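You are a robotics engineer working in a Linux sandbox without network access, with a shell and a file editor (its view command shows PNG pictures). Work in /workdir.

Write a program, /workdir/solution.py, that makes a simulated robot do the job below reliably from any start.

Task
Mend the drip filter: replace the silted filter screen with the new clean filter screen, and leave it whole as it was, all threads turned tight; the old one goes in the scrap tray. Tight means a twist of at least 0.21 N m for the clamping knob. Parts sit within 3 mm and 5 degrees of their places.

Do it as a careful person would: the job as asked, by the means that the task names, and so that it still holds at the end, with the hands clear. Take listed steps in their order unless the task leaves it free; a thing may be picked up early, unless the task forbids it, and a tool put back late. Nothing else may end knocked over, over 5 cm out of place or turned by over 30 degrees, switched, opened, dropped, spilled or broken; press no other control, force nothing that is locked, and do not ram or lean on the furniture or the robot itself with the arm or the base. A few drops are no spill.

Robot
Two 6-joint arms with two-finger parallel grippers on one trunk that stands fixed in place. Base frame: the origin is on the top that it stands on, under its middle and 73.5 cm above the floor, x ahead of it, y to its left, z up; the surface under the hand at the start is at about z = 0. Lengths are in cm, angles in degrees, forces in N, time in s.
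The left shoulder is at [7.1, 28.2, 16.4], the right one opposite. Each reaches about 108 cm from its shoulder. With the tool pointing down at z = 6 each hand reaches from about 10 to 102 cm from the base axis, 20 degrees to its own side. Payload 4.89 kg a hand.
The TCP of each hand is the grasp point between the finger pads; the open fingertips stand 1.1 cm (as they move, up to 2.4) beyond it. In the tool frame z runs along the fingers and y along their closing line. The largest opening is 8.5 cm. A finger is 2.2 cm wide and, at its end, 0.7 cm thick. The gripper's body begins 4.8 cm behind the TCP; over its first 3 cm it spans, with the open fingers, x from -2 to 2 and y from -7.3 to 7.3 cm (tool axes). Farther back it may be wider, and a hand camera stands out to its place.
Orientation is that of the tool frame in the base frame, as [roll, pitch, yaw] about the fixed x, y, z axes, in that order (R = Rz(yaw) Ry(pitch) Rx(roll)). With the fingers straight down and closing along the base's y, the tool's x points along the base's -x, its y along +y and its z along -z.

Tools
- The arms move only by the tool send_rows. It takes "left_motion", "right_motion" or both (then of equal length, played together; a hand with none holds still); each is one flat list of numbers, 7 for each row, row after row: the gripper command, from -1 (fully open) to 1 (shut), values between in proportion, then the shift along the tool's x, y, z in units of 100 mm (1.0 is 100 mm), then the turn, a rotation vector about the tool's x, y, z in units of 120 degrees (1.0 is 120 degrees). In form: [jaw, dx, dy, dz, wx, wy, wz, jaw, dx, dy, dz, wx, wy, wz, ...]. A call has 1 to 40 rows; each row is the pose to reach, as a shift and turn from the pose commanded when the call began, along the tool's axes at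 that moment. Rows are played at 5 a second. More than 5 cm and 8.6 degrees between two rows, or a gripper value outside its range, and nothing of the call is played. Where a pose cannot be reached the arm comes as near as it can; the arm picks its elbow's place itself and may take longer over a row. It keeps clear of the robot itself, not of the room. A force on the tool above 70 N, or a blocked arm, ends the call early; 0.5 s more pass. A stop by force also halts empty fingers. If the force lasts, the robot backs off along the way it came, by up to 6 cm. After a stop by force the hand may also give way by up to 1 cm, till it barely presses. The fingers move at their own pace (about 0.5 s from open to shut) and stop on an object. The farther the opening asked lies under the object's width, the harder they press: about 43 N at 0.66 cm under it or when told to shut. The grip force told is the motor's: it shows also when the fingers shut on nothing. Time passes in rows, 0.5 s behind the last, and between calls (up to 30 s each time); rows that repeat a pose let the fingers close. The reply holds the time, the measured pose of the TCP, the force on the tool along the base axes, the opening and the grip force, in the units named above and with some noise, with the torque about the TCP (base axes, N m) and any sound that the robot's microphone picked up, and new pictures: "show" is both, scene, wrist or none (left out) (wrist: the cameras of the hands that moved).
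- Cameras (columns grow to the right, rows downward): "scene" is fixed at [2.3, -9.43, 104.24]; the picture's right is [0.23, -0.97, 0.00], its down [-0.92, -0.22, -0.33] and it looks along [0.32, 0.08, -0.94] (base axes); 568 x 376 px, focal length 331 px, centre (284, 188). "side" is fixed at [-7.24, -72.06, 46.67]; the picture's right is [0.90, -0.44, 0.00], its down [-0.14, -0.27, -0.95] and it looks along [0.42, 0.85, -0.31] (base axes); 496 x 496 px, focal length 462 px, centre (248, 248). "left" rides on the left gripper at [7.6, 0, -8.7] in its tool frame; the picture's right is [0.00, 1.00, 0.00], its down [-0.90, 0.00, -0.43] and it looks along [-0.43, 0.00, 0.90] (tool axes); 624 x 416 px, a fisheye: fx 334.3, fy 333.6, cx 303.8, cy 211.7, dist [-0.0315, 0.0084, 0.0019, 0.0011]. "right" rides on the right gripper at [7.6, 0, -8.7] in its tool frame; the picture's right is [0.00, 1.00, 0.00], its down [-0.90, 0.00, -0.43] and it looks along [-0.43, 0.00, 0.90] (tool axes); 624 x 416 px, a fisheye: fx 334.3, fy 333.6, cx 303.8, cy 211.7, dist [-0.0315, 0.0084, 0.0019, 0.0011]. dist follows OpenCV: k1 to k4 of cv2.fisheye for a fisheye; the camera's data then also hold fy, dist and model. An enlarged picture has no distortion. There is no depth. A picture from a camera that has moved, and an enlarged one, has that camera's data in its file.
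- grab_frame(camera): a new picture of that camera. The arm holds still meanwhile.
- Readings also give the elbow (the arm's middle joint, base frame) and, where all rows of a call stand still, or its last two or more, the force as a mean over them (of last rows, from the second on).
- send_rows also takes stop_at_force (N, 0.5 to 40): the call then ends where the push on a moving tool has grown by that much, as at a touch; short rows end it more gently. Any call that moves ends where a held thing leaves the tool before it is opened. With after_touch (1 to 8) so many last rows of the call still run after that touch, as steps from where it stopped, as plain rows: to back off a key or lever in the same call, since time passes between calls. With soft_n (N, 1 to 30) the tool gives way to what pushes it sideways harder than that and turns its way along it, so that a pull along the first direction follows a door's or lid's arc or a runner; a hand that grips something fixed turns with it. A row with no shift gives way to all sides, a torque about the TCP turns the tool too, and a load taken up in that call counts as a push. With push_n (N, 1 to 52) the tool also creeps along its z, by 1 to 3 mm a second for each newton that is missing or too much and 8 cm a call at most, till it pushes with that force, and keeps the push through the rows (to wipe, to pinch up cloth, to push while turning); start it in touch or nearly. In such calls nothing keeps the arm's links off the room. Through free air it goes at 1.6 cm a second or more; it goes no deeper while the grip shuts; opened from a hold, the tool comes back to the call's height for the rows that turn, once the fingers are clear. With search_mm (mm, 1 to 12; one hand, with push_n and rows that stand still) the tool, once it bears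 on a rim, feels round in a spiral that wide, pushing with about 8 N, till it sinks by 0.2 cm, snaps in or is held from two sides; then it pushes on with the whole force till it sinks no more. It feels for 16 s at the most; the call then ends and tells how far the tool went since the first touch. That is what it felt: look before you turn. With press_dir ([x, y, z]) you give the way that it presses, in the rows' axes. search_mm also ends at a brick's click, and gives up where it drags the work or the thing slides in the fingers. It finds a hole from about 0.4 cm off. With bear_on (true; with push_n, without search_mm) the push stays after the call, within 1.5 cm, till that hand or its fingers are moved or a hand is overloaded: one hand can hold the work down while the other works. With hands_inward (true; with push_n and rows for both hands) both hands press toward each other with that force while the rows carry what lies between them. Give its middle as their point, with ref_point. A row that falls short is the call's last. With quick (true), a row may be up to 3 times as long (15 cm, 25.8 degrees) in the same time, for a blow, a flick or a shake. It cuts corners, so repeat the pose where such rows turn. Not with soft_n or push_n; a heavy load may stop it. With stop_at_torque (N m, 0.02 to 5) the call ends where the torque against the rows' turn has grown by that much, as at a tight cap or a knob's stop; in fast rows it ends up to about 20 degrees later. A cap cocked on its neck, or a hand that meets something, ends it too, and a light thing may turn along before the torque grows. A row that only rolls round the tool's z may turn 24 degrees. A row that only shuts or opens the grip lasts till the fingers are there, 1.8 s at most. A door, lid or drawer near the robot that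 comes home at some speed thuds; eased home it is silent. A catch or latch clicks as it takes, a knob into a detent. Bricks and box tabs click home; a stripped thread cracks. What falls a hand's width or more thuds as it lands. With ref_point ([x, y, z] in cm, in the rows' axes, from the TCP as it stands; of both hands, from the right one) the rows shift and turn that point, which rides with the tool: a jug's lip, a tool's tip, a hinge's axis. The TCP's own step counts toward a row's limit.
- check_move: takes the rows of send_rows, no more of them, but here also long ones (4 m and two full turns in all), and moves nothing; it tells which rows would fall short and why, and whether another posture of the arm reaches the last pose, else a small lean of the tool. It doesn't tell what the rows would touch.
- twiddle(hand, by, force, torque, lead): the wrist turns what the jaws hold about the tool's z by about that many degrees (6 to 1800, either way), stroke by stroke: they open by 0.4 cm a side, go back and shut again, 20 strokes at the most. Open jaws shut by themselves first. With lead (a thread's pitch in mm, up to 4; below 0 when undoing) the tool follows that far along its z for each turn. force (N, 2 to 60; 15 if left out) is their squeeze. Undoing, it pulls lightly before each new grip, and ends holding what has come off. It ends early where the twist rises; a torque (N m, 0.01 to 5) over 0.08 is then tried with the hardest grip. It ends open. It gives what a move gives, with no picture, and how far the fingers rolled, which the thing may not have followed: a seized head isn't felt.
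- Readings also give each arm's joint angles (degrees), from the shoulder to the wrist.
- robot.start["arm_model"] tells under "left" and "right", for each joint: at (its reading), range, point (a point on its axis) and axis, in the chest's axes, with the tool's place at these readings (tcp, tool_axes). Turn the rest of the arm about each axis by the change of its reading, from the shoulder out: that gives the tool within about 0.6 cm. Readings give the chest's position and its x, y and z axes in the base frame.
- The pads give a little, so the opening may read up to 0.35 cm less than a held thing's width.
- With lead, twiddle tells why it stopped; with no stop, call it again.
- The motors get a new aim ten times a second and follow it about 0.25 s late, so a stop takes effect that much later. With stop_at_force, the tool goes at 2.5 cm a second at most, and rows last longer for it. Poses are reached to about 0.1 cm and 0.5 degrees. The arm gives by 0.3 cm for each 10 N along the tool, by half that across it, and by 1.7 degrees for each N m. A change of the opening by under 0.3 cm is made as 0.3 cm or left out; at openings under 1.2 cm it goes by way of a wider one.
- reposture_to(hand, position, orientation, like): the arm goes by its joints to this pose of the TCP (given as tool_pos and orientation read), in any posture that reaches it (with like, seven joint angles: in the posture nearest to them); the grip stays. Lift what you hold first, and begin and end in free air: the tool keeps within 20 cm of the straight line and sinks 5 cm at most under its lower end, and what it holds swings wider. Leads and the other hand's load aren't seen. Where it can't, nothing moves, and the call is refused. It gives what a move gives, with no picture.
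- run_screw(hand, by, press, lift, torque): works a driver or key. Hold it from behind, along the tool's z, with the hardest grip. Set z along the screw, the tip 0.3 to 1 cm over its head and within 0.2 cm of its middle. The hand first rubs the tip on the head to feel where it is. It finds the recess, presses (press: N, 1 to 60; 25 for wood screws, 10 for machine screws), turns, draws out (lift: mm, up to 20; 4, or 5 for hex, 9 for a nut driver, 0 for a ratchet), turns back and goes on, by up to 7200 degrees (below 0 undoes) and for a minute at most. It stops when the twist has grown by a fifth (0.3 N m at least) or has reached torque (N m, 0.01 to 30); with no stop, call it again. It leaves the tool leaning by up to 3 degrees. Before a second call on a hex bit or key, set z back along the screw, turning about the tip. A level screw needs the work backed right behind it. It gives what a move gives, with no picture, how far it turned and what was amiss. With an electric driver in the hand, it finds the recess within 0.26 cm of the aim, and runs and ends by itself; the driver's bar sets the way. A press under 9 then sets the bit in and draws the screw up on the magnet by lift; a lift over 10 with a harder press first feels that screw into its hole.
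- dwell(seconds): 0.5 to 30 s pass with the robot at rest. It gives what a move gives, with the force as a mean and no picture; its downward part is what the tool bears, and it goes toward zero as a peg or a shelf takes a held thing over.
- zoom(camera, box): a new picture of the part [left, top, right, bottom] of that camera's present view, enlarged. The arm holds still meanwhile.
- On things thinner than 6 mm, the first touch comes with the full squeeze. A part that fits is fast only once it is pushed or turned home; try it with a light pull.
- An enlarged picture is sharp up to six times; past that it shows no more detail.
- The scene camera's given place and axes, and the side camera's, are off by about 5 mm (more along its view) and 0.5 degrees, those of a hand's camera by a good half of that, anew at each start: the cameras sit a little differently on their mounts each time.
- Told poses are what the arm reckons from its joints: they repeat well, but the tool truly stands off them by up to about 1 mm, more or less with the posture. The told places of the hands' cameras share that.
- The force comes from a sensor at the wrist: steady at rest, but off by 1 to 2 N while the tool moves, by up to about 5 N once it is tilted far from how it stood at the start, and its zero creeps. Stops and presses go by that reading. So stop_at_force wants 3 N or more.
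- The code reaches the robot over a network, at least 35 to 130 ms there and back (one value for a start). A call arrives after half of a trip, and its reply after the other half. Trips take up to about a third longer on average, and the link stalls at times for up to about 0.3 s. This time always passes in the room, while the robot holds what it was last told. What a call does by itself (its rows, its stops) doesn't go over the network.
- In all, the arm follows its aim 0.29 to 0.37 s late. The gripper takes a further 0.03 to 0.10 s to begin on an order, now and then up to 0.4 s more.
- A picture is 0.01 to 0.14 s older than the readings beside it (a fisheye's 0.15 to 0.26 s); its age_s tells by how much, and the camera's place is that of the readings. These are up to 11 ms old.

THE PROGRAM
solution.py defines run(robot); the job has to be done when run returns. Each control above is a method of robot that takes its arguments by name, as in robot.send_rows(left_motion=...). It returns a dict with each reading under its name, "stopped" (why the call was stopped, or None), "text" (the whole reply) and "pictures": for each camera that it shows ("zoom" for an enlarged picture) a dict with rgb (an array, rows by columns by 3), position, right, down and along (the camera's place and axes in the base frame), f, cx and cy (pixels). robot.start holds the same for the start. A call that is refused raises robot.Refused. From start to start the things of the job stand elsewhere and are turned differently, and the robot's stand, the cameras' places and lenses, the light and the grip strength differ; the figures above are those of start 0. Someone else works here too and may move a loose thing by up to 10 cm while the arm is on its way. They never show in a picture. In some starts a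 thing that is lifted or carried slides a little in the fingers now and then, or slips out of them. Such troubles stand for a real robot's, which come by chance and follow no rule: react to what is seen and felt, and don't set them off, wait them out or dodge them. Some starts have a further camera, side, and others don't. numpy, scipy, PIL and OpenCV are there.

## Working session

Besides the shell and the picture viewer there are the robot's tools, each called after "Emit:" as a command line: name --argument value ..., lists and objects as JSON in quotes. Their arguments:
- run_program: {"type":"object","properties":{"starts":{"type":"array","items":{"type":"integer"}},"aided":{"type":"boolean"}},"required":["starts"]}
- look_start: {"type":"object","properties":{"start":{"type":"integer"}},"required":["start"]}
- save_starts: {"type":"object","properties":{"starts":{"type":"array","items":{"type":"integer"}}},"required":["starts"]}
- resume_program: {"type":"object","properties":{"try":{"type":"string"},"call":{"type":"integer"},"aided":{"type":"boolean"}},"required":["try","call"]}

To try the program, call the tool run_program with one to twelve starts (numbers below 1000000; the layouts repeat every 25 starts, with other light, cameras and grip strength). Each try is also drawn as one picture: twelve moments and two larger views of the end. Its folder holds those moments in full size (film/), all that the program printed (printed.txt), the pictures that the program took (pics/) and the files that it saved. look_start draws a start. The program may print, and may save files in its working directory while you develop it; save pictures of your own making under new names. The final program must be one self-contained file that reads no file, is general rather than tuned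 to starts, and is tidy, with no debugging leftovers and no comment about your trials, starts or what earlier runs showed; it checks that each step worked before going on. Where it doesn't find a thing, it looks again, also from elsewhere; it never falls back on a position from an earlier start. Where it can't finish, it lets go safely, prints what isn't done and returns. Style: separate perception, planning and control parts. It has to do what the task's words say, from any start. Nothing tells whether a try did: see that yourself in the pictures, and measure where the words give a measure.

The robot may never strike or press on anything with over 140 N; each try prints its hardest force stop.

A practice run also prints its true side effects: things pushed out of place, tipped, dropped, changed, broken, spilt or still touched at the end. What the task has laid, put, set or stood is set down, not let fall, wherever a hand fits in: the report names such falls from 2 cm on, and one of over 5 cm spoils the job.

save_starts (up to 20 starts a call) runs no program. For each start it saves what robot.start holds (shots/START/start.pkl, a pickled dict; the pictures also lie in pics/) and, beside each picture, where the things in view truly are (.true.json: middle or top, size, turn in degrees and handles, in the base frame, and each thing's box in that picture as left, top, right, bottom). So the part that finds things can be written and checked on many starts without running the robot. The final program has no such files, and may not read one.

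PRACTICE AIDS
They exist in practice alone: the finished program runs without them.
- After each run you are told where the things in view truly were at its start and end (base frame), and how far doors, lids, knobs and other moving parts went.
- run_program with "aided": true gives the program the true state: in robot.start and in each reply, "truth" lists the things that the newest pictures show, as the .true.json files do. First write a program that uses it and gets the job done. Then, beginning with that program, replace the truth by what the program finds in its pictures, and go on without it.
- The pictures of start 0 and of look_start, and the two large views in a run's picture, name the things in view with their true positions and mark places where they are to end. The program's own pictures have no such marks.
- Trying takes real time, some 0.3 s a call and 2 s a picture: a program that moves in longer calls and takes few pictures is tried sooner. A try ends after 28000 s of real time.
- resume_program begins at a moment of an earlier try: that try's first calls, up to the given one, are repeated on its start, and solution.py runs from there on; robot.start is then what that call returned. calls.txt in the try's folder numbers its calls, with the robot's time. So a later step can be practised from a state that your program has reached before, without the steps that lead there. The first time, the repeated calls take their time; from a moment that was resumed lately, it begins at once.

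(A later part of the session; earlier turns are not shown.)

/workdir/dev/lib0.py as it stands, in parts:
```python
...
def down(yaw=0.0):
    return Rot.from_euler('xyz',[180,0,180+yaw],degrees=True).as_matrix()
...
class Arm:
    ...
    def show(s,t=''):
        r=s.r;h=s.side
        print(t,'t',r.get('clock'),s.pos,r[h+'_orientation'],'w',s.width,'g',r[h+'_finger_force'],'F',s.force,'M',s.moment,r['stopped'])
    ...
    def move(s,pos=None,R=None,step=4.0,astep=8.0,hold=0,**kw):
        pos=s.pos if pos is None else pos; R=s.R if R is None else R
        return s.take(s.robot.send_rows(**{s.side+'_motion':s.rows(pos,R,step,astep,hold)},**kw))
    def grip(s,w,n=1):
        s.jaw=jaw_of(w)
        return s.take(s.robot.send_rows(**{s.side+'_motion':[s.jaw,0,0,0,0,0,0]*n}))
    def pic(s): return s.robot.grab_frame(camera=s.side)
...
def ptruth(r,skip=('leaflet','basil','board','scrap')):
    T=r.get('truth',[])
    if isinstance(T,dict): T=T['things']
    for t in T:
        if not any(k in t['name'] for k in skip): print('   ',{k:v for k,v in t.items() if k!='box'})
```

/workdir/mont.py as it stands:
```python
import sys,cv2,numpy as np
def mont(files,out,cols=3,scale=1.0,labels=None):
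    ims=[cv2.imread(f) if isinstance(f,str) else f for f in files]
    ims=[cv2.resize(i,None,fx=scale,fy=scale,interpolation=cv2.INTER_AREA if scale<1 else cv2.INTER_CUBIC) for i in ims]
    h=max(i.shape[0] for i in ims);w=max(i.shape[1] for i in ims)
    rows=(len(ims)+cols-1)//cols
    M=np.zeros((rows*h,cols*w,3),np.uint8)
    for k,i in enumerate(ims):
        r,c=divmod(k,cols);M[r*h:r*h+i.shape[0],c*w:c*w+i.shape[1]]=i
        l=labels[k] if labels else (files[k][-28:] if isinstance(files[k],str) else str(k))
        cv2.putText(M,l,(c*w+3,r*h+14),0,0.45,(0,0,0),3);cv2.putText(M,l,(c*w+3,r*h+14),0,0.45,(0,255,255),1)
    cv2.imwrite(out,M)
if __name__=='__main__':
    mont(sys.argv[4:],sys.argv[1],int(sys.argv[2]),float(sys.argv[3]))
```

```bash
cd /workdir; d=$(ls -d runs/* | tail -1); echo $d; cat $d/printed.txt
```

```text
runs/005_start16
clock: 65.2 | left_tool_pos: [38.09, 7.91, 19.14] | left_orientation: [-179.8, 0.3, -90.7] | left_contact_force: [1.6, -0.2, -0.2] | left_mean force: [1.7, -0.09, -0.36] | left_moment: [0.04, 0.21, 0.01] | left_gripper_width: 4.99 | left_finger_force: 0.0 | left_joint angles: [30.3, -1.4, 0.0, 114.8, 113.4, 90.3, 119.6] | fingers rolled: -360.0 | strokes: 3
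    {'name': 'filter head', 'centre': [38.1, 7.9, 9.4], 'size': [22.8, 11.0, 17.0], 'yaw': -103.0, 'tilt': 0, 'foot_top_z': [0.9, 17.9]}
    {'name': 'clamping knob', 'centre': [38.1, 7.9, 17.7], 'size': [3.2, 3.2, 1.6], 'yaw': -12.0, 'tilt': 0, 'foot_top_z': [16.9, 18.5]}
clock: 100.3 | left_tool_pos: [38.12, 7.91, 19.29] | left_orientation: [179.4, 0.6, -91.3] | left_contact_force: [0.6, -0.3, 0.3] | left_mean force: [0.58, -0.17, 0.02] | left_moment: [0.04, 0.09, 0.02] | left_gripper_width: 4.96 | left_finger_force: 0.1 | left_joint angles: [30.2, -1.1, 0.0, 114.0, 112.1, 90.3, 119.0] | fingers rolled: -360.0 | strokes: 3
    {'name': 'filter head', 'centre': [38.1, 7.9, 9.4], 'size': [22.8, 11.0, 17.0], 'yaw': -103.0, 'tilt': 0, 'foot_top_z': [0.9, 17.9]}
    {'name': 'clamping knob', 'centre': [38.1, 7.9, 17.8], 'size': [3.2, 3.2, 1.6], 'yaw': -9.0, 'tilt': 0, 'foot_top_z': [17.0, 18.6]}
clock: 135.8 | left_tool_pos: [38.14, 7.86, 19.39] | left_orientation: [178.9, 0.5, -91.8] | left_contact_force: [0.8, -0.6, -0.4] | left_mean force: [0.84, -0.55, -0.44] | left_moment: [0.07, 0.11, 0.03] | left_gripper_width: 4.87 | left_finger_force: 0.1 | left_joint angles: [30.1, -1.0, 0.0, 113.7, 111.5, 90.0, 118.3] | fingers rolled: -360.0 | strokes: 3
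    {'name': 'filter head', 'centre': [38.1, 7.9, 9.4], 'size': [22.8, 11.0, 17.0], 'yaw': -103.0, 'tilt': 0, 'foot_top_z': [0.9, 17.9]}
    {'name': 'clamping knob', 'centre': [38.1, 7.9, 17.9], 'size': [3.2, 3.2, 1.6], 'yaw': -4.0, 'tilt': 0, 'foot_top_z': [17.1, 18.7]}
clock: 170.6 | left_tool_pos: [38.12, 7.9, 19.52] | left_orientation: [179.2, -0.6, -91.8] | left_contact_force: [0.6, -0.6, -0.1] | left_mean force: [0.55, -0.42, -0.07] | left_moment: [0.09, 0.09, 0.01] | left_gripper_width: 4.77 | left_finger_force: 0.1 | left_joint angles: [29.6, -1.6, 0.0, 114.3, 112.2, 89.1, 117.8] | fingers rolled: -360.0 | strokes: 3
    {'name': 'filter head', 'centre': [38.1, 7.8, 9.4], 'size': [22.8, 11.0, 17.0], 'yaw': -103.0, 'tilt': 0, 'foot_top_z': [0.9, 17.9]}
    {'name': 'clamping knob', 'centre': [38.1, 7.8, 18.0], 'size': [3.2, 3.2, 1.6], 'yaw': -3.0, 'tilt': 0, 'foot_top_z': [17.2, 18.8]}
clock: 207.4 | left_tool_pos: [38.09, 7.88, 19.59] | left_orientation: [-179.9, -0.6, -91.7] | left_contact_force: [1.7, -1.0, 0.0] | left_mean force: [1.55, -1.01, 0.03] | left_moment: [0.16, 0.25, 0.01] | left_gripper_width: 4.77 | left_finger_force: 0.0 | left_joint angles: [29.9, -2.0, 0.0, 114.7, 113.1, 89.6, 118.2] | fingers rolled: -360.0 | strokes: 3
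    {'name': 'filter head', 'centre': [38.1, 7.8, 9.4], 'size': [22.8, 11.0, 17.0], 'yaw': -103.0, 'tilt': 0, 'foot_top_z': [0.9, 17.9]}
    {'name': 'clamping knob', 'centre': [38.1, 7.8, 18.2], 'size': [3.2, 3.2, 1.6], 'yaw': -2.0, 'tilt': 0, 'foot_top_z': [17.4, 19.0]}
clock: 240.6 | left_tool_pos: [38.12, 7.9, 20.2] | left_orientation: [-179.3, 0.1, -91.5] | left_contact_force: [1.2, 0.0, -0.6] | left_moment: [0.0, 0.17, 0.02] | left_gripper_width: 3.16 | left_finger_force: 39.4 | left_joint angles: [30.3, -2.3, 0.0, 114.1, 112.3, 90.5, 118.9] | fingers rolled: -360.0 | strokes: 3 | stopped: it has come off its thread and is still held
    {'name': 'filter head', 'centre': [38.1, 7.8, 9.4], 'size': [22.8, 11.0, 17.0], 'yaw': -103.0, 'tilt': 0, 'foot_top_z': [0.9, 17.9]}
    {'name': 'clamping knob', 'centre': [38.1, 7.8, 18.8], 'size': [3.2, 3.2, 1.6], 'yaw': -2.0, 'tilt': 1, 'foot_top_z': [17.9, 19.6]}
```

```bash
cd /workdir; cat runs/005_start16/calls.txt | tail -4; cat >> dev/lib0.py <<'E'
def brief(r):
    return ' | '.join(l for l in r['text'].split('\n') if not any(k in l for k in ('right_','chest','elbow')))
def proj(p,X):
    d=np.array(X,float)-p['position']; x,y,z=d@p['right'],d@p['down'],d@p['along']
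    if p.get('model')=='fisheye':
        r=np.hypot(x,y); th=np.arctan2(r,z); k=p['dist']; td=th*(1+k[0]*th**2+k[1]*th**4+k[2]*th**6+k[3]*th**8)
        return np.array([p['cx']+p['f']*td*x/r,p['cy']+p['fy']*td*y/r])
    return np.array([p['cx']+p['f']*x/z,p['cy']+p['f']*y/z])
def zoom_at(robot,cam,X,half=55):
    p=robot.grab_frame(camera=cam)['pictures'][cam]; u,v=proj(p,X); h,w=p['rgb'].shape[:2]
    u=np.clip(u,half,w-half); v=np.clip(v,half,h-half)
    return robot.zoom(camera=cam,box=[int(u-half),int(v-half),int(u+half),int(v+half)])
E
cat > dev/e1.py <<'E'
def run(robot):
    L=Arm(robot,'left');R=Arm(robot,'right')
    k=np.array([38.1,7.85]); Y=down(90)
    L.show()
    L.move([*k,24],Y,step=2);L.show()
    r=zoom_at(robot,'left',L.pos-[0,0,1]); 
    L.move([30,30,24],Y);L.move([30,30,5],Y);L.show()
    L.move([30,30,2.5],Y,step=0.3,stop_at_force=4);L.show(); print(brief(L.r))
    L.grip(4.5);L.show()
    L.move([30,30,24],Y); L.grip(7.5)
    L.move([*k,24],Y); r=zoom_at(robot,'left',[*k,17]); ptruth(r)
    L.move([*k,14.5],Y,step=2,hold=1);L.show()
    L.grip(0,2);L.show()
    L.move([*k,28],Y,step=1.5);L.show()
    r=robot.zoom(camera='side',box=[230,190,330,340]); ptruth(r)
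    r=L.pic()
    L.move([40,28,28],Y);L.move([40,28,11],Y);L.show()
    L.move([40,28,8],Y,step=0.3,stop_at_force=4);L.show()
    L.grip(7.5);L.move([40,28,24],Y)
    L.move([*k,24],Y); r=zoom_at(robot,'left',[*k,16]); ptruth(r)
    r=robot.zoom(camera='side',box=[230,190,330,340]); ptruth(r)
E
cat dev/lib0.py dev/e1.py > solution.py
```

```text
22 207.4 s twiddle
23 207.4 s grab_frame
24 240.6 s twiddle
25 240.6 s grab_frame
```

Emit:
resume_program --try "runs/005_start16" --call 24 --aided true

```text
start 16: the program ran to its end; ended at 272 s after 26 calls; force stops 0; side effects: none; picture: runs/006_start16/film.png
truly, at the start (base frame, cm): filter head middle [38.1, 7.8, 9.4], turned -103.0 degrees; clean filter screen middle [22.3, -0.9, 4.9], turned 12.0 degrees; filter housing middle [38.1, 7.8, 11.6], turned -103.0 degrees; clamping knob middle [38.1, 7.8, 17.5], turned -103.0 degrees; filter scrap top [33.1, -19.6, 1.3], turned 34.0 degrees; drip filter leaflet middle [64.3, -6.8, 13.3], turned -90.0 degrees; scrap tray middle [33.1, -19.6, 2.2], turned 34.0 degrees; basil seed tin lid middle [66.0, 59.2, 1.8], turned 95.0 degrees; basil seed tin middle [66.0, 59.2, 1.0], turned 95.0 degrees
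truly, at the end (base frame, cm): filter head middle [38.1, 7.8, 9.4], turned -103.0 degrees; clean filter screen middle [22.3, -0.9, 4.9], turned 12.0 degrees; pressure cone middle [38.1, 7.9, 15.2], turned -103.0 degrees; filter housing middle [40.1, 28.2, 6.1], turned -103.0 degrees; clamping knob middle [30.0, 30.0, 1.7], turned -1.0 degrees; silted filter screen middle [38.1, 7.8, 10.4], turned -103.0 degrees; filter scrap top [33.1, -19.6, 1.3], turned 34.0 degrees; filter parts board middle [36.2, 8.1, 0.5], turned -91.0 degrees; drip filter leaflet middle [64.3, -6.8, 13.3], turned -90.0 degrees; scrap tray middle [33.1, -19.6, 2.2], turned 34.0 degrees
.0, 'tilt': 0, 'foot_top_z': [14.4, 16.0]}
    {'name': 'filter housing', 'centre': [38.0, 8.0, 24.9], 'size': [5.5, 5.5, 10.3], 'yaw': -103.0, 'tilt': 0, 'foot_top_z': [19.8, 30.1]}
    {'name': 'clamping knob', 'centre': [30.0, 30.0, 1.7], 'size': [3.2, 3.2, 1.6], 'yaw': -1.0, 'tilt': 0, 'foot_top_z': [0.9, 2.5]}
    {'name': 'silted filter screen', 'centre': [38.1, 7.8, 10.4], 'size': [3.3, 3.3, 8.0], 'yaw': -103.0, 'tilt': 0, 'foot_top_z': [6.4, 14.4]}
 t 264.6 [39.91 28.07 11.06] [179.9, -0.1, -90.1] w 5.61 g 39.7 F [ 0.4  0.6 -0.7] M [-0.08  0.05  0.03] None
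 t 266.9 [40.1  28.04  9.14] [179.9, 0.3, -90.0] w 5.61 g 39.0 F [ 1.5 -0.3  0.7] M [-0.04  0.13  0.02] stopped in row 9 (left hand): the force on the tool changed by as much as was asked; the commanded pose now lies on the row's line, as far along as the tool got
    {'name': 'filter head', 'centre': [38.1, 7.8, 9.4], 'size': [22.8, 11.0, 17.0], 'yaw': -103.0, 'tilt': 0, 'foot_top_z': [0.9, 17.9]}
    {'name': 'clean filter screen', 'centre': [22.3, -0.9, 4.9], 'size': [3.3, 3.3, 8.0], 'yaw': 12.0, 'tilt': 0, 'foot_top_z': [0.9, 8.9]}
    {'name': 'pressure cone', 'centre': [38.1, 7.9, 15.2], 'size': [3.1, 3.1, 1.6], 'yaw': -103.0, 'tilt': 0, 'foot_top_z': [14.4, 16.0]}
    {'name': 'filter housing', 'centre': [40.1, 28.2, 6.1], 'size': [5.5, 5.5, 10.3], 'yaw': -103.0, 'tilt': 0, 'foot_top_z': [0.9, 11.2]}
    {'name': 'clamping knob', 'centre': [30.0, 30.0, 1.7], 'size': [3.2, 3.2, 1.6], 'yaw': -1.0, 'tilt': 0, 'foot_top_z': [0.9, 2.5]}
    {'name': 'silted filter screen', 'centre': [38.1, 7.8, 10.4], 'size': [3.3, 3.3, 8.0], 'yaw': -103.0, 'tilt': 0, 'foot_top_z': [6.4, 14.4]}
    {'name': 'filter head', 'centre': [38.1, 7.8, 9.4], 'size': [22.8, 11.0, 17.0], 'yaw': -103.0, 'tilt': 0, 'foot_top_z': [0.9, 17.9]}
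    {'name': 'clean filter screen', 'centre': [22.3, -0.9, 4.9], 'size': [3.3, 3.3, 8.0], 'yaw': 12.0, 'tilt': 0, 'foot_top_z': [0.9, 8.9]}
    {'name': 'pressure cone', 'centre': [38.1, 7.9, 15.2], 'size': [3.1, 3.1, 1.6], 'yaw': -103.0, 'tilt': 0, 'foot_top_z': [14.4, 16.0]}
    {'name': 'filter housing', 'centre': [40.1, 28.2, 6.1], 'size': [5.5, 5.5, 10.3], 'yaw': -103.0, 'tilt': 0, 'foot_top_z': [0.9, 11.2]}
    {'name': 'clamping knob', 'centre': [30.0, 30.0, 1.7], 'size': [3.2, 3.2, 1.6], 'yaw': -1.0, 'tilt': 0, 'foot_top_z': [0.9, 2.5]}
    {'name': 'silted filter screen', 'centre': [38.1, 7.8, 10.4], 'size': [3.3, 3.3, 8.0], 'yaw': -103.0, 'tilt': 0, 'foot_top_z': [6.4, 14.4]}
```

```bash
cd /workdir; d=$(ls -d runs/* | tail -1); echo $d; cat $d/printed.txt | cut -c1-330; ls $d/pics/*.png;  python3 mont.py v/a.png 3 0.8 $(ls $d/pics/*zoom.png | grep -v /000)
```

```text
runs/006_start16
 t 240.6 [38.14  7.91 20.2 ] [-179.3, 0.1, -91.5] w 3.16 g 39.9 F [ 1.2  0.  -0.6] M [0.   0.17 0.02] it has come off its thread and is still held
 t 241.7 [38.09  7.82 24.  ] [179.9, 0.1, -90.0] w 3.16 g 40.0 F [ 1.2 -0.7 -0.4] M [0.1  0.18 0.  ] None
 t 245.7 [29.94 30.11  5.  ] [180.0, 0.0, -90.0] w 3.16 g 39.6 F [ 1.3 -0.2  0.2] M [0.03 0.17 0.02] None
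 t 248.1 [29.98 30.02  3.21] [180.0, 0.0, -90.0] w 3.16 g 39.5 F [ 1.6 -0.3  0.7] M [0.06 0.21 0.02] stopped in row 9 (left hand): the force on the tool changed by as much as was asked; the commanded pose now lies on the row's line, as far along as the tool got
clock: 248.1 | left_tool_pos: [29.98, 30.02, 3.21] | left_orientation: [180.0, 0.0, -90.0] | left_contact_force: [1.6, -0.3, 0.7] | left_moment: [0.06, 0.21, 0.02] | left_gripper_width: 3.16 | left_finger_force: 39.5 | left_joint angles: [-3.5, -17.1, 0.0, 156.2, 139.0, 90.0, 86.5] | left joints allow a turn about the tool's z o
 t 249.3 [29.97 30.02  3.21] [180.0, 0.0, -90.0] w 4.56 g 0.1 F [ 1.7 -0.5 -0.1] M [0.08 0.24 0.03] None
    {'name': 'filter head', 'centre': [38.1, 7.8, 9.4], 'size': [22.8, 11.0, 17.0], 'yaw': -103.0, 'tilt': 0, 'foot_top_z': [0.9, 17.9]}
    {'name': 'clean filter screen', 'centre': [22.3, -0.9, 4.9], 'size': [3.3, 3.3, 8.0], 'yaw': 12.0, 'tilt': 0, 'foot_top_z': [0.9, 8.9]}
    {'name': 'pressure cone', 'centre': [38.1, 7.9, 15.2], 'size': [3.1, 3.1, 1.6], 'yaw': -103.0, 'tilt': 0, 'foot_top_z': [14.4, 16.0]}
    {'name': 'filter housing', 'centre': [38.1, 7.9, 11.6], 'size': [5.5, 5.5, 10.3], 'yaw': -103.0, 'tilt': 0, 'foot_top_z': [6.4, 16.7]}
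    {'name': 'clamping knob', 'centre': [30.0, 30.0, 1.7], 'size': [3.2, 3.2, 1.6], 'yaw': -1.0, 'tilt': 0, 'foot_top_z': [0.9, 2.5]}
 t 256.6 [38.12  7.78 14.6 ] [-179.9, 0.0, -90.0] w 7.56 g 0.0 F [ 0.9  0.3 -0.3] M [-0.05  0.13  0.02] None
 t 258.0 [38.12  7.82 14.61] [-179.9, 0.0, -90.0] w 5.61 g 39.6 F [ 0.4 -0.4 -0.1] M [0.04 0.03 0.02] None
 t 260.6 [38.07  7.9  28.  ] [179.7, -0.1, -90.0] w 5.61 g 39.6 F [ 1.  -0.3 -0.7] M [0.03 0.13 0.  ] None
    {'name': 'filter head', 'centre': [38.1, 7.8, 9.4], 'size': [22.8, 11.0, 17.0], 'yaw': -103.0, 'tilt': 0, 'foot_top_z': [0.9, 17.9]}
    {'name': 'clean filter screen', 'centre': [22.3, -0.9, 4.9], 'size': [3.3, 3.3, 8.0], 'yaw': 12.0, 'tilt': 0, 'foot_top_z': [0.9, 8.9]}
    {'name': 'pressure cone', 'centre': [38.1, 7.9, 15.2], 'size': [3.1, 3.1, 1.6], 'yaw': -103.0, 'tilt': 0, 'foot_top_z': [14.4, 16.0]}
    {'name': 'filter housing', 'centre': [38.0, 8.0, 24.9], 'size': [5.5, 5.5, 10.3], 'yaw': -103.0, 'tilt': 0, 'foot_top_z': [19.8, 30.1]}
    {'name': 'clamping knob', 'centre': [30.0, 30.0, 1.7], 'size': [3.2, 3.2, 1.6], 'yaw': -1.0, 'tilt': 0, 'foot_top_z': [0.9, 2.5]}
    {'name': 'silted filter screen', 'centre': [38.1, 7.8, 10.4], 'size': [3.3, 3.3, 8.0], 'yaw': -103.0, 'tilt': 0, 'foot_top_z': [6.4, 14.4]}
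 t 264.6 [39.91 28.07 11.06] [179.9, -0.1, -90.1] w 5.61 g 39.7 F [ 0.4  0.6 -0.7] M [-0.08  0.05  0.03] None
 t 266.9 [40.1  28.04  9.14] [179.9, 0.3, -90.0] w 5.61 g 39.0 F [ 1.5 -0.3  0.7] M [-0.04  0.13  0.02] stopped in row 9 (left hand): the force on the tool changed by as much as was asked; the commanded pose now lies on the row's line, as far along as the tool got
    {'name': 'filter head', 'centre': [38.1, 7.8, 9.4], 'size': [22.8, 11.0, 17.0], 'yaw': -103.0, 'tilt': 0, 'foot_top_z': [0.9, 17.9]}
    {'name': 'clean filter screen', 'centre': [22.3, -0.9, 4.9], 'size': [3.3, 3.3, 8.0], 'yaw': 12.0, 'tilt': 0, 'foot_top_z': [0.9, 8.9]}
    {'name': 'pressure cone', 'centre': [38.1, 7.9, 15.2], 'size': [3.1, 3.1, 1.6], 'yaw': -103.0, 'tilt': 0, 'foot_top_z': [14.4, 16.0]}
    {'name': 'filter housing', 'centre': [40.1, 28.2, 6.1], 'size': [5.5, 5.5, 10.3], 'yaw': -103.0, 'tilt': 0, 'foot_top_z': [0.9, 11.2]}
    {'name': 'clamping knob', 'centre': [30.0, 30.0, 1.7], 'size': [3.2, 3.2, 1.6], 'yaw': -1.0, 'tilt': 0, 'foot_top_z': [0.9, 2.5]}
    {'name': 'silted filter screen', 'centre': [38.1, 7.8, 10.4], 'size': [3.3, 3.3, 8.0], 'yaw': -103.0, 'tilt': 0, 'foot_top_z': [6.4, 14.4]}
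    {'name': 'filter head', 'centre': [38.1, 7.8, 9.4], 'size': [22.8, 11.0, 17.0], 'yaw': -103.0, 'tilt': 0, 'foot_top_z': [0.9, 17.9]}
    {'name': 'clean filter screen', 'centre': [22.3, -0.9, 4.9], 'size': [3.3, 3.3, 8.0], 'yaw': 12.0, 'tilt': 0, 'foot_top_z': [0.9, 8.9]}
    {'name': 'pressure cone', 'centre': [38.1, 7.9, 15.2], 'size': [3.1, 3.1, 1.6], 'yaw': -103.0, 'tilt': 0, 'foot_top_z': [14.4, 16.0]}
    {'name': 'filter housing', 'centre': [40.1, 28.2, 6.1], 'size': [5.5, 5.5, 10.3], 'yaw': -103.0, 'tilt': 0, 'foot_top_z': [0.9, 11.2]}
    {'name': 'clamping knob', 'centre': [30.0, 30.0, 1.7], 'size': [3.2, 3.2, 1.6], 'yaw': -1.0, 'tilt': 0, 'foot_top_z': [0.9, 2.5]}
    {'name': 'silted filter screen', 'centre': [38.1, 7.8, 10.4], 'size': [3.3, 3.3, 8.0], 'yaw': -103.0, 'tilt': 0, 'foot_top_z': [6.4, 14.4]}
runs/006_start16/pics/038_left.png
runs/006_start16/pics/039_zoom.png
runs/006_start16/pics/048_left.png
runs/006_start16/pics/049_zoom.png
runs/006_start16/pics/053_zoom.png
runs/006_start16/pics/054_left.png
runs/006_start16/pics/062_left.png
runs/006_start16/pics/063_zoom.png
runs/006_start16/pics/064_zoom.png
```

View /workdir/v/a.png

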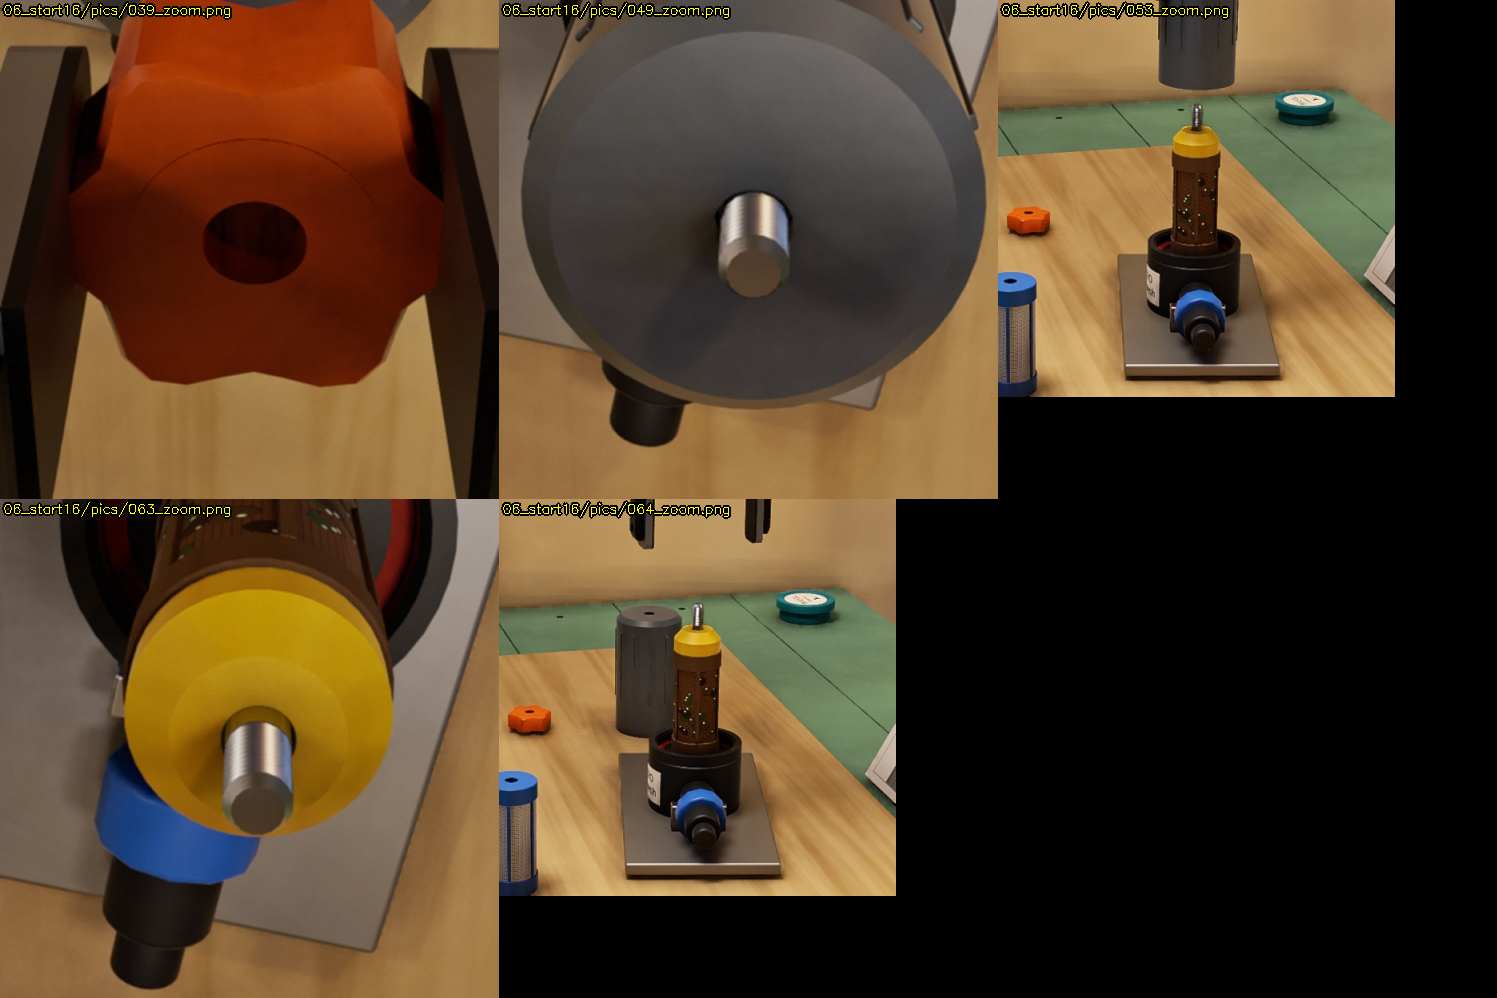

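```bash
cd /workdir; cat > dev/lib0.py <<'E'
import numpy as np, cv2, pickle
from scipy.spatial.transform import Rotation as Rot
def down(yaw=0.0):
    return Rot.from_euler('xyz',[180,0,180+yaw],degrees=True).as_matrix()
def jaw_of(w): return float(np.clip(1-2*w/8.5,-1,1))
class Arm:
    def __init__(s,robot,side):
        s.robot=robot; s.side=side; s.take(robot.start); s.jaw=-1.0 if s.width>8.3 else (1.0 if s.r[side+'_finger_force']>1 else jaw_of(s.width))
        s.sync()
    def sync(s): s.cp,s.cR=s.pos.copy(),s.R.copy()
    def take(s,r):
        s.r=r; h=s.side
        if h+'_tool_pos' in r:
            s.pos=np.array(r[h+'_tool_pos'],float); s.R=Rot.from_euler('xyz',r[h+'_orientation'],degrees=True).as_matrix()
            s.width=r[h+'_gripper_width']; s.force=np.array(r[h+'_contact_force']); s.moment=np.array(r[h+'_moment'])
        return r
    def show(s,t=''):
        r=s.r;h=s.side
        print(t,'t',r.get('clock'),s.pos,'e',np.round(s.pos-s.cp,2),np.round(Rot.from_matrix(s.R@s.cR.T).as_rotvec(degrees=True),1),'w',s.width,'g',r[h+'_finger_force'],'F',s.force,'M',s.moment,(r['stopped'] or '')[:60])
    def send(s,poses,**kw):
        out=[]
        for p,R,*j in poses:
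            out+=[j[0] if j else s.jaw,*(s.cR.T@(p-s.cp)/10),*(Rot.from_matrix(s.cR.T@R).as_rotvec(degrees=True)/120)]
        r=s.take(s.robot.send_rows(**{s.side+'_motion':[float(x) for x in out]},**kw))
        if r['stopped'] or 'push_n' in kw or 'soft_n' in kw: s.sync()
        else: s.cp,s.cR=np.array(poses[-1][0],float),poses[-1][1]
        return r
    def move(s,pos=None,R=None,step=4.0,astep=8.0,hold=0,**kw):
        pos=s.cp if pos is None else np.array(pos,float); R=s.cR if R is None else R
        d=pos-s.cp; w=Rot.from_matrix(s.cR.T@R).as_rotvec()
        n=max(1,int(np.ceil(max(np.linalg.norm(d)/step,np.degrees(np.linalg.norm(w))/astep))))
        return s.send([(s.cp+d*k/n,s.cR@Rot.from_rotvec(w*k/n).as_matrix()) for k in list(range(1,n+1))+[n]*hold],**kw)
    def roll(s,deg,dz=0,step=22,hold=0,**kw):
        n=int(np.ceil(abs(deg)/step)); out=[]
        for k in list(range(1,n+1))+[n]*hold: out+=[s.jaw,0,0,dz*k/n/10,0,0,deg*k/n/120]
        r=s.take(s.robot.send_rows(**{s.side+'_motion':[float(x) for x in out]},**kw))
        if r['stopped'] or 'push_n' in kw or 'soft_n' in kw: s.sync()
        else: s.cp=s.cp+s.cR[:,2]*dz; s.cR=s.cR@Rot.from_euler('z',deg,degrees=True).as_matrix()
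        return r
    def grip(s,w,n=1):
        s.jaw=jaw_of(w); return s.send([(s.cp,s.cR)]*n)
    def pic(s): return s.robot.grab_frame(camera=s.side)
def truth(r,name):
    for t in r.get('truth',[]):
        if t['name']==name: return t
def ptruth(r,keep=('head','knob')):
    print('   ',[(t['name'],t['centre'],t['yaw'],t['tilt']) for t in r.get('truth',[]) if any(k in t['name'] for k in keep)])
def brief(r):
    return ' | '.join(l for l in r['text'].split('\n') if not any(k in l for k in ('right_','chest','elbow')))
def proj(p,X):
    d=np.array(X,float)-p['position']; x,y,z=d@p['right'],d@p['down'],d@p['along']
    if p.get('model')=='fisheye':
        r=np.hypot(x,y); th=np.arctan2(r,z); k=p['dist']; td=th*(1+k[0]*th**2+k[1]*th**4+k[2]*th**6+k[3]*th**8)
        return np.array([p['cx']+p['f']*td*x/r,p['cy']+p['fy']*td*y/r])
    return np.array([p['cx']+p['f']*x/z,p['cy']+p['f']*y/z])
DATA=[]
def zoom_at(A,X,half=55,tag=''):
    p=dict(A.robot.start['pictures'][A.side]) if not hasattr(A,'p0') else A.p0
    if not hasattr(A,'p0'):
        p=A.p0=A.pic()['pictures'][A.side]; A.ext=(A.R.T@(p['position']-A.pos),[A.R.T@p[k] for k in ('right','down','along')])
    q=dict(p,position=A.pos+A.R@A.ext[0],**{k:A.R@v for k,v in zip(('right','down','along'),A.ext[1])})
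    u,v=proj(q,X); h,w=p['rgb'].shape[:2]
    u=np.clip(u,half,w-half); v=np.clip(v,half,h-half)
    r=A.robot.zoom(camera=A.side,box=[int(u-half),int(v-half),int(u+half),int(v+half)])
    DATA.append(dict(tag=tag,pic=r['pictures']['zoom'],pos=A.pos.copy(),R=A.R.copy(),truth=r.get('truth'),width=A.width,keys=list(r)))
    pickle.dump(DATA,open('data.pkl','wb'))
    return r
E
cat > dev/e1.py <<'E'
def run(robot):
    L=Arm(robot,'left');R=Arm(robot,'right')
    k=np.array(truth(robot.start,'clamping knob')['centre'][:2]); K=np.array([*k,18.3])
    R.move([R.pos[0],R.pos[1],42]); R.move([35,-40,40]);R.show()
    L.move([*k,34],down());L.show()
    for i in range(2): L.move(hold=2);L.show('hold')
    zoom_at(L,K,tag='cal')
    for d in ([.05,0,0],[.05,0,0],[-.05,0,0],[0,.05,0],[0,-.1,0]):
        L.move(L.cp+d,hold=1);L.show(str(d))
    for p,yaw in (([7.6,0,22],0),([0,0,22],0),([0,0,22],90),([0,0,22],-90),([0,6,24],0),([0,-6,24],0)):
        if abs(yaw-np.degrees(np.arctan2(-L.cR[1,0],-L.cR[0,0])))>150: L.move(None,down(0))
        L.move(np.array([*k,0])+p,down(yaw),hold=1);L.show(str(p));zoom_at(L,K,tag='cal')
    print(brief(L.r)); print(DATA[-1]['keys'])
E
cat dev/lib0.py dev/e1.py > solution.py
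```

```text
(no output)
```

Emit:
run_program --starts '[2,15,17]' --aided true

```text
start 2: the program ran to its end; ended at 32 s after 25 calls; force stops 0; side effects: none; picture: runs/007_start2/film.png
truly, at the start (base frame, cm): filter head middle [28.3, 11.9, 9.4], turned -57.0 degrees; clean filter screen middle [28.7, -15.2, 4.9], turned -167.0 degrees; filter housing middle [28.3, 11.9, 11.6], turned -57.0 degrees; clamping knob middle [28.3, 11.9, 17.5], turned -57.0 degrees; filter scrap top [40.1, -21.2, 1.3], turned -90.0 degrees; drip filter leaflet middle [63.0, -1.9, 13.3], turned -92.0 degrees; scrap tray middle [40.1, -21.2, 2.2], turned -90.0 degrees
truly, at the end (base frame, cm): filter head middle [28.3, 11.9, 9.4], turned -57.0 degrees; clean filter screen middle [28.7, -15.2, 4.9], turned -167.0 degrees; filter housing middle [28.3, 11.9, 11.6], turned -57.0 degrees; clamping knob middle [28.3, 11.9, 17.5], turned -57.0 degrees; filter scrap top [40.1, -21.2, 1.3], turned -90.0 degrees; filter parts board middle [32.8, 9.7, 0.5], turned -90.0 degrees; scrap tray middle [40.1, -21.2, 2.2], turned -90.0 degrees; drip filter leaflet middle [63.0, -1.9, 13.3], turned -92.0 degrees
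 t 3.2 [ 34.94 -39.95  39.97] e [-0.06  0.05 -0.03] [ 0.2 -0.2  0. ] w 8.53 g 0.0 F [ 0.5  0.  -0.2] M [0.01 0.08 0.  ] 
 t 5.3 [28.26 11.88 33.96] e [-0.04 -0.02 -0.04] [ 0.2 -0.1  0.1] w 8.53 g 0.0 F [ 0.4  0.3 -0.3] M [-0.03  0.08 -0.01] 
hold t 6.6 [28.26 11.95 34.  ] e [-0.04  0.05  0.  ] [0.  0.  0.1] w 8.53 g 0.1 F [ 0.2  0.3 -0.1] M [-0.03  0.05  0.  ] 
hold t 7.9 [28.26 11.95 34.  ] e [-0.04  0.05  0.  ] [0.  0.  0.1] w 8.53 g 0.1 F [ 0.3  0.3 -0.3] M [-0.02  0.06  0.  ] 
[0.05, 0, 0] t 9.3 [28.38 11.92 33.98] e [ 0.03  0.02 -0.02] [0.  0.  0.1] w 8.53 g 0.0 F [ 0.2  0.3 -0.3] M [-0.04  0.05  0.01] 
[0.05, 0, 0] t 10.4 [28.38 11.92 33.98] e [-0.02  0.02 -0.02] [0.  0.  0.1] w 8.53 g 0.1 F [0.2 0.5 0. ] M [-0.06  0.03  0.  ] 
[-0.05, 0, 0] t 11.5 [28.38 11.92 33.98] e [ 0.03  0.02 -0.02] [0.  0.  0.1] w 8.53 g 0.0 F [ 0.2  0.7 -0.2] M [-0.1   0.04  0.  ] 
[0, 0.05, 0] t 12.6 [28.38 11.92 33.98] e [ 0.03 -0.03 -0.02] [0.  0.  0.1] w 8.53 g 0.1 F [ 0.   0.5 -0.4] M [-0.06  0.    0.  ] 
[0, -0.1, 0] t 13.7 [28.33 11.81 33.97] e [-0.02 -0.04 -0.03] [0.  0.  0.1] w 8.53 g 0.0 F [ 0.2  0.  -0.2] M [0.   0.05 0.  ] 
[7.6, 0, 22] t 15.4 [35.88 11.92 22.04] e [-0.02  0.02  0.04] [-0.   0.1  0.1] w 8.53 g 0.0 F [-0.2 -0.1  0.2] M [ 0.02 -0.02  0.01] 
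[0, 0, 22] t 16.8 [28.32 11.93 22.02] e [0.02 0.03 0.02] [ 0.  -0.1  0.1] w 8.53 g 0.1 F [ 0.5  0.2 -0.2] M [0.   0.06 0.  ] 
[0, 0, 22] t 20.3 [28.31 11.93 21.98] e [ 0.01  0.03 -0.02] [-0.   0.1  0.2] w 8.53 g 0.0 F [0.4 0.3 0. ] M [-0.03  0.06  0.  ] 
[0, 0, 22] t 26.8 [28.28 11.9  22.  ] e [-0.02  0.    0.  ] [ 0.   0.1 -0.1] w 8.53 g 0.1 F [0.2 0.2 0. ] M [-0.02  0.04 -0.01] 
[0, 6, 24] t 30.2 [28.31 17.89 24.04] e [ 0.01 -0.01  0.04] [ 0.1 -0.  -0.1] w 8.53 g 0.1 F [ 0.5 -0.3  0.2] M [0.04 0.07 0.  ] 
[0, -6, 24] t 31.9 [28.28  5.88 23.96] e [-0.02 -0.02 -0.04] [ 0.2 -0.  -0.2] w 8.53 g 0.1 F [-0.1 -0.1  0.3] M [0.01 0.   0.  ] 
clock: 31.9 | left_tool_pos: [28.28, 5.88, 23.96] | left_orientation: [179.8, 0.0, 179.8] | left_contact_force: [-0.1, -0.1, 0.3] | left_moment: [0.01, 0.0, 0.0] | left_gripper_width: 8.53 | left_finger_force: 0.1 | left_joint angles: [40.0, -10.3, 0.0, 115.1, 104.7, 90.1, 39.8] | left joints allow a turn about the tool's z of: [210.0, -130.0]
['stopped', 'text', '4.74 times; it has an f, cx and cy of its own', 'truth', 'pictures']

start 15: the program ran to its end; ended at 33 s after 25 calls; force stops 0; side effects: none; picture: runs/007_start15/film.png
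truly, at the start (base frame, cm): filter head middle [30.9, 22.2, 9.4], turned -97.0 degrees; clean filter screen middle [25.2, -8.7, 4.9], turned -47.0 degrees; filter housing middle [30.9, 22.2, 11.6], turned -97.0 degrees; clamping knob middle [30.9, 22.2, 17.5], turned -97.0 degrees; filter scrap top [37.5, -6.2, 1.3], turned 97.0 degrees; drip filter leaflet middle [63.7, -4.9, 13.3], turned -89.0 degrees; scrap tray middle [37.5, -6.2, 2.2], turned 97.0 degrees; basil seed tin lid middle [66.0, 59.2, 1.8], turned 95.0 degrees
truly, at the end (base frame, cm): filter head middle [30.9, 22.2, 9.4], turned -97.0 degrees; clean filter screen middle [25.2, -8.7, 4.9], turned -47.0 degrees; filter housing middle [30.9, 22.2, 11.6], turned -97.0 degrees; clamping knob middle [30.9, 22.2, 17.5], turned -97.0 degrees; filter scrap top [37.5, -6.2, 1.3], turned 97.0 degrees; filter parts board middle [34.0, 14.1, 0.5], turned -89.0 degrees; scrap tray middle [37.5, -6.2, 2.2], turned 97.0 degrees; drip filter leaflet middle [63.7, -4.9, 13.3], turned -89.0 degrees
 t 4.0 [ 35.02 -39.96  40.  ] e [0.02 0.04 0.  ] [ 0.1 -0.1  0. ] w 8.51 g 0.1 F [ 0.   0.  -0.2] M [ 0.03  0.01 -0.02] 
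 t 6.7 [30.88 22.19 33.99] e [-0.02 -0.01 -0.01] [ 0.1 -0.   0. ] w 8.51 g 0.1 F [-0.4  0.5  0.2] M [-0.07 -0.05  0.  ] 
hold t 8.0 [30.9  22.22 33.99] e [ 0.    0.02 -0.01] [-0.1  0.  -0.1] w 8.51 g 0.0 F [-0.2  0.3  0.1] M [-0.03 -0.02  0.  ] 
hold t 9.3 [30.9  22.22 33.99] e [ 0.    0.02 -0.01] [-0.1  0.  -0.1] w 8.51 g 0.0 F [-0.7  0.4  0.1] M [-0.06 -0.09  0.  ] 
[0.05, 0, 0] t 10.6 [30.99 22.22 33.98] e [ 0.04  0.02 -0.02] [-0.1  0.  -0.1] w 8.51 g 0.1 F [-0.3  0.   0.4] M [ 0.   -0.06  0.  ] 
[0.05, 0, 0] t 11.7 [30.99 22.23 33.98] e [-0.01  0.03 -0.02] [-0.1  0.  -0.1] w 8.51 g 0.1 F [-0.2  0.2  0.4] M [-0.02 -0.03 -0.01] 
[-0.05, 0, 0] t 12.8 [30.99 22.22 33.98] e [ 0.04  0.02 -0.02] [-0.1  0.  -0.1] w 8.51 g 0.1 F [-0.2  0.3  0.5] M [-0.04 -0.02  0.  ] 
[0, 0.05, 0] t 13.9 [30.99 22.23 33.98] e [ 0.04 -0.02 -0.02] [-0.1  0.  -0.1] w 8.51 g 0.0 F [-0.2 -0.1  0.4] M [ 0.02 -0.03 -0.01] 
[0, -0.1, 0] t 15.0 [31.01 22.14 33.99] e [ 0.06 -0.01 -0.01] [-0.   0.  -0.1] w 8.51 g 0.0 F [-0.4  0.   0.6] M [ 0.01 -0.05 -0.01] 
[7.6, 0, 22] t 16.7 [38.52 22.24 21.97] e [ 0.02  0.04 -0.03] [-0.1  0.1 -0.1] w 8.51 g 0.0 F [-0.8  0.2  0.3] M [-0.04 -0.12  0.01] 
[0, 0, 22] t 18.1 [30.86 22.2  21.97] e [-0.04  0.   -0.03] [-0.1  0.  -0.1] w 8.51 g 0.2 F [ 0.1 -0.4 -0.1] M [0.07 0.01 0.  ] 
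[0, 0, 22] t 21.5 [30.89 22.2  22.01] e [-0.01  0.    0.01] [-0.   0.2  0.2] w 8.51 g 0.0 F [-0.2  0.  -0.2] M [ 0.01 -0.05  0.01] 
[0, 0, 22] t 28.3 [30.88 22.17 21.99] e [-0.02 -0.03 -0.01] [-0.1  0.2  0.1] w 8.51 g 0.1 F [-0.2  0.4  0.2] M [-0.04 -0.04  0.  ] 
[0, 6, 24] t 31.7 [30.89 28.22 23.95] e [-0.01  0.02 -0.05] [-0.2  0.  -0. ] w 8.51 g 0.0 F [-0.4  0.  -0.1] M [-0.01 -0.06  0.  ] 
[0, -6, 24] t 33.3 [30.93 16.14 24.01] e [ 0.03 -0.06  0.01] [-0.1  0.  -0.1] w 8.51 g 0.0 F [ 0.1  0.4 -0.2] M [-0.05  0.01  0.01] 
clock: 33.3 | left_tool_pos: [30.93, 16.14, 24.01] | left_orientation: [-179.9, 0.0, 179.9] | left_contact_force: [0.1, 0.4, -0.2] | left_moment: [-0.05, 0.01, 0.01] | left_gripper_width: 8.51 | left_finger_force: 0.0 | left_joint angles: [24.1, -20.8, 0.0, 122.5, 101.6, 89.9, 23.9] | left joints allow a turn about the tool's z of: [200.0, -150.0]
['stopped', 'text', '4.72 times; it has an f, cx and cy of its own', 'truth', 'pictures']

start 17: the program ran to its end; ended at 34 s after 25 calls; force stops 0; side effects: none; picture: runs/007_start17/film.png
truly, at the start (base frame, cm): filter head middle [24.8, 21.8, 9.4], turned -108.0 degrees; clean filter screen middle [15.2, -2.2, 4.9], turned 124.0 degrees; filter housing middle [24.8, 21.8, 11.6], turned -108.0 degrees; clamping knob middle [24.8, 21.8, 17.5], turned -108.0 degrees; filter scrap top [36.8, -18.5, 1.3], turned -91.0 degrees; filter parts board middle [30.3, 12.6, 0.5], turned -91.0 degrees; drip filter leaflet middle [59.3, -11.8, 13.3], turned -90.0 degrees; scrap tray middle [36.8, -18.5, 2.2], turned -91.0 degrees; basil seed tin lid middle [61.0, 54.2, 1.8], turned 95.0 degrees; basil seed tin middle [61.0, 54.2, 1.0], turned 95.0 degrees
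truly, at the end (base frame, cm): filter head middle [24.8, 21.8, 9.4], turned -108.0 degrees; clean filter screen middle [15.2, -2.2, 4.9], turned 124.0 degrees; filter housing middle [24.8, 21.8, 11.6], turned -108.0 degrees; clamping knob middle [24.8, 21.8, 17.5], turned -108.0 degrees; filter scrap top [36.8, -18.5, 1.3], turned -91.0 degrees; filter parts board middle [30.3, 12.6, 0.5], turned -91.0 degrees; scrap tray middle [36.8, -18.5, 2.2], turned -91.0 degrees
 t 4.2 [ 34.87 -40.01  39.92] e [-0.13 -0.01 -0.08] [0.2 0.  0. ] w 8.51 g 0.0 F [ 0.3 -0.2  0.4] M [ 0.03  0.04 -0.02] 
 t 6.9 [24.73 21.81 33.97] e [-0.07  0.01 -0.03] [ 0.1 -0.  -0. ] w 8.51 g 0.0 F [-0.4  0.1 -0.5] M [ 0.   -0.07  0.  ] 
hold t 8.2 [24.8  21.75 33.95] e [ 0.   -0.05 -0.05] [-0.   0.  -0.1] w 8.51 g 0.0 F [-0.1  0.4 -0.2] M [-0.04  0.   -0.01] 
hold t 9.6 [24.8  21.75 33.95] e [ 0.   -0.05 -0.05] [-0.   0.  -0.1] w 8.51 g 0.1 F [ 0.1  0.1 -0.3] M [-0.01  0.02 -0.01] 
[0.05, 0, 0] t 10.9 [24.8  21.75 33.95] e [-0.05 -0.05 -0.05] [-0.   0.  -0.1] w 8.51 g 0.1 F [-0.2  0.3 -0.1] M [-0.04 -0.03 -0.01] 
[0.05, 0, 0] t 12.0 [24.96 21.76 33.96] e [ 0.06 -0.04 -0.04] [-0.   0.  -0.1] w 8.51 g 0.0 F [ 0.  -0.1 -0.8] M [ 0.03  0.   -0.01] 
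[-0.05, 0, 0] t 13.2 [24.89 21.82 33.96] e [ 0.04  0.02 -0.04] [-0.   0.  -0.1] w 8.51 g 0.1 F [ 0.7 -0.1 -0.7] M [0.02 0.1  0.  ] 
[0, 0.05, 0] t 14.3 [24.89 21.81 33.96] e [ 0.04 -0.04 -0.04] [-0.   0.  -0.1] w 8.51 g 0.0 F [ 0.4 -0.1 -1.1] M [0.02 0.06 0.  ] 
[0, -0.1, 0] t 15.5 [24.89 21.68 33.95] e [ 0.04 -0.07 -0.05] [-0.   0.  -0.1] w 8.51 g 0.0 F [-0.6 -0.3 -0.4] M [ 0.06 -0.08  0.  ] 
[7.6, 0, 22] t 17.2 [32.41 21.82 21.99] e [ 0.01  0.02 -0.01] [ 0.   0.1 -0.1] w 8.51 g 0.1 F [ 0.2 -0.5 -0.1] M [0.09 0.01 0.01] 
[0, 0, 22] t 18.6 [24.83 21.82 21.96] e [ 0.03  0.02 -0.04] [-0.  -0.1 -0.1] w 8.51 g 0.0 F [ 0.6 -1.1 -0.4] M [ 0.18  0.1  -0.01] 
[0, 0, 22] t 22.1 [24.85 21.82 21.92] e [ 0.05  0.02 -0.08] [-0.   0.1  0.2] w 8.51 g 0.0 F [ 0.2 -0.5 -0.2] M [ 0.09  0.02 -0.01] 
[0, 0, 22] t 28.6 [24.83 21.79 22.01] e [ 0.03 -0.01  0.01] [-0.   0.1  0.1] w 8.51 g 0.0 F [ 1.5 -0.6 -0.3] M [0.1  0.22 0.  ] 
[0, 6, 24] t 32.0 [24.84 27.75 23.99] e [ 0.04 -0.05 -0.01] [-0.1 -0.2 -0. ] w 8.51 g 0.0 F [ 0.9 -1.3 -0.9] M [0.2  0.11 0.01] 
[0, -6, 24] t 33.7 [24.8  15.79 23.92] e [ 0.   -0.01 -0.08] [-0.  -0.2 -0.1] w 8.51 g 0.1 F [ 0.2 -0.9 -0.3] M [ 0.15  0.04 -0.01] 
clock: 33.7 | left_tool_pos: [24.8, 15.79, 23.92] | left_orientation: [-180.0, 0.2, 179.9] | left_contact_force: [0.2, -0.9, -0.3] | left_moment: [0.15, 0.04, -0.01] | left_gripper_width: 8.51 | left_finger_force: 0.1 | left_joint angles: [29.9, -27.2, 0.0, 126.2, 99.1, 90.1, 29.8] | left joints allow a turn about the tool's z of: [200.0, -140.0]
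['stopped', 'text', '4.75 times; it has an f, cx and cy of its own', 'truth', 'pictures']
```

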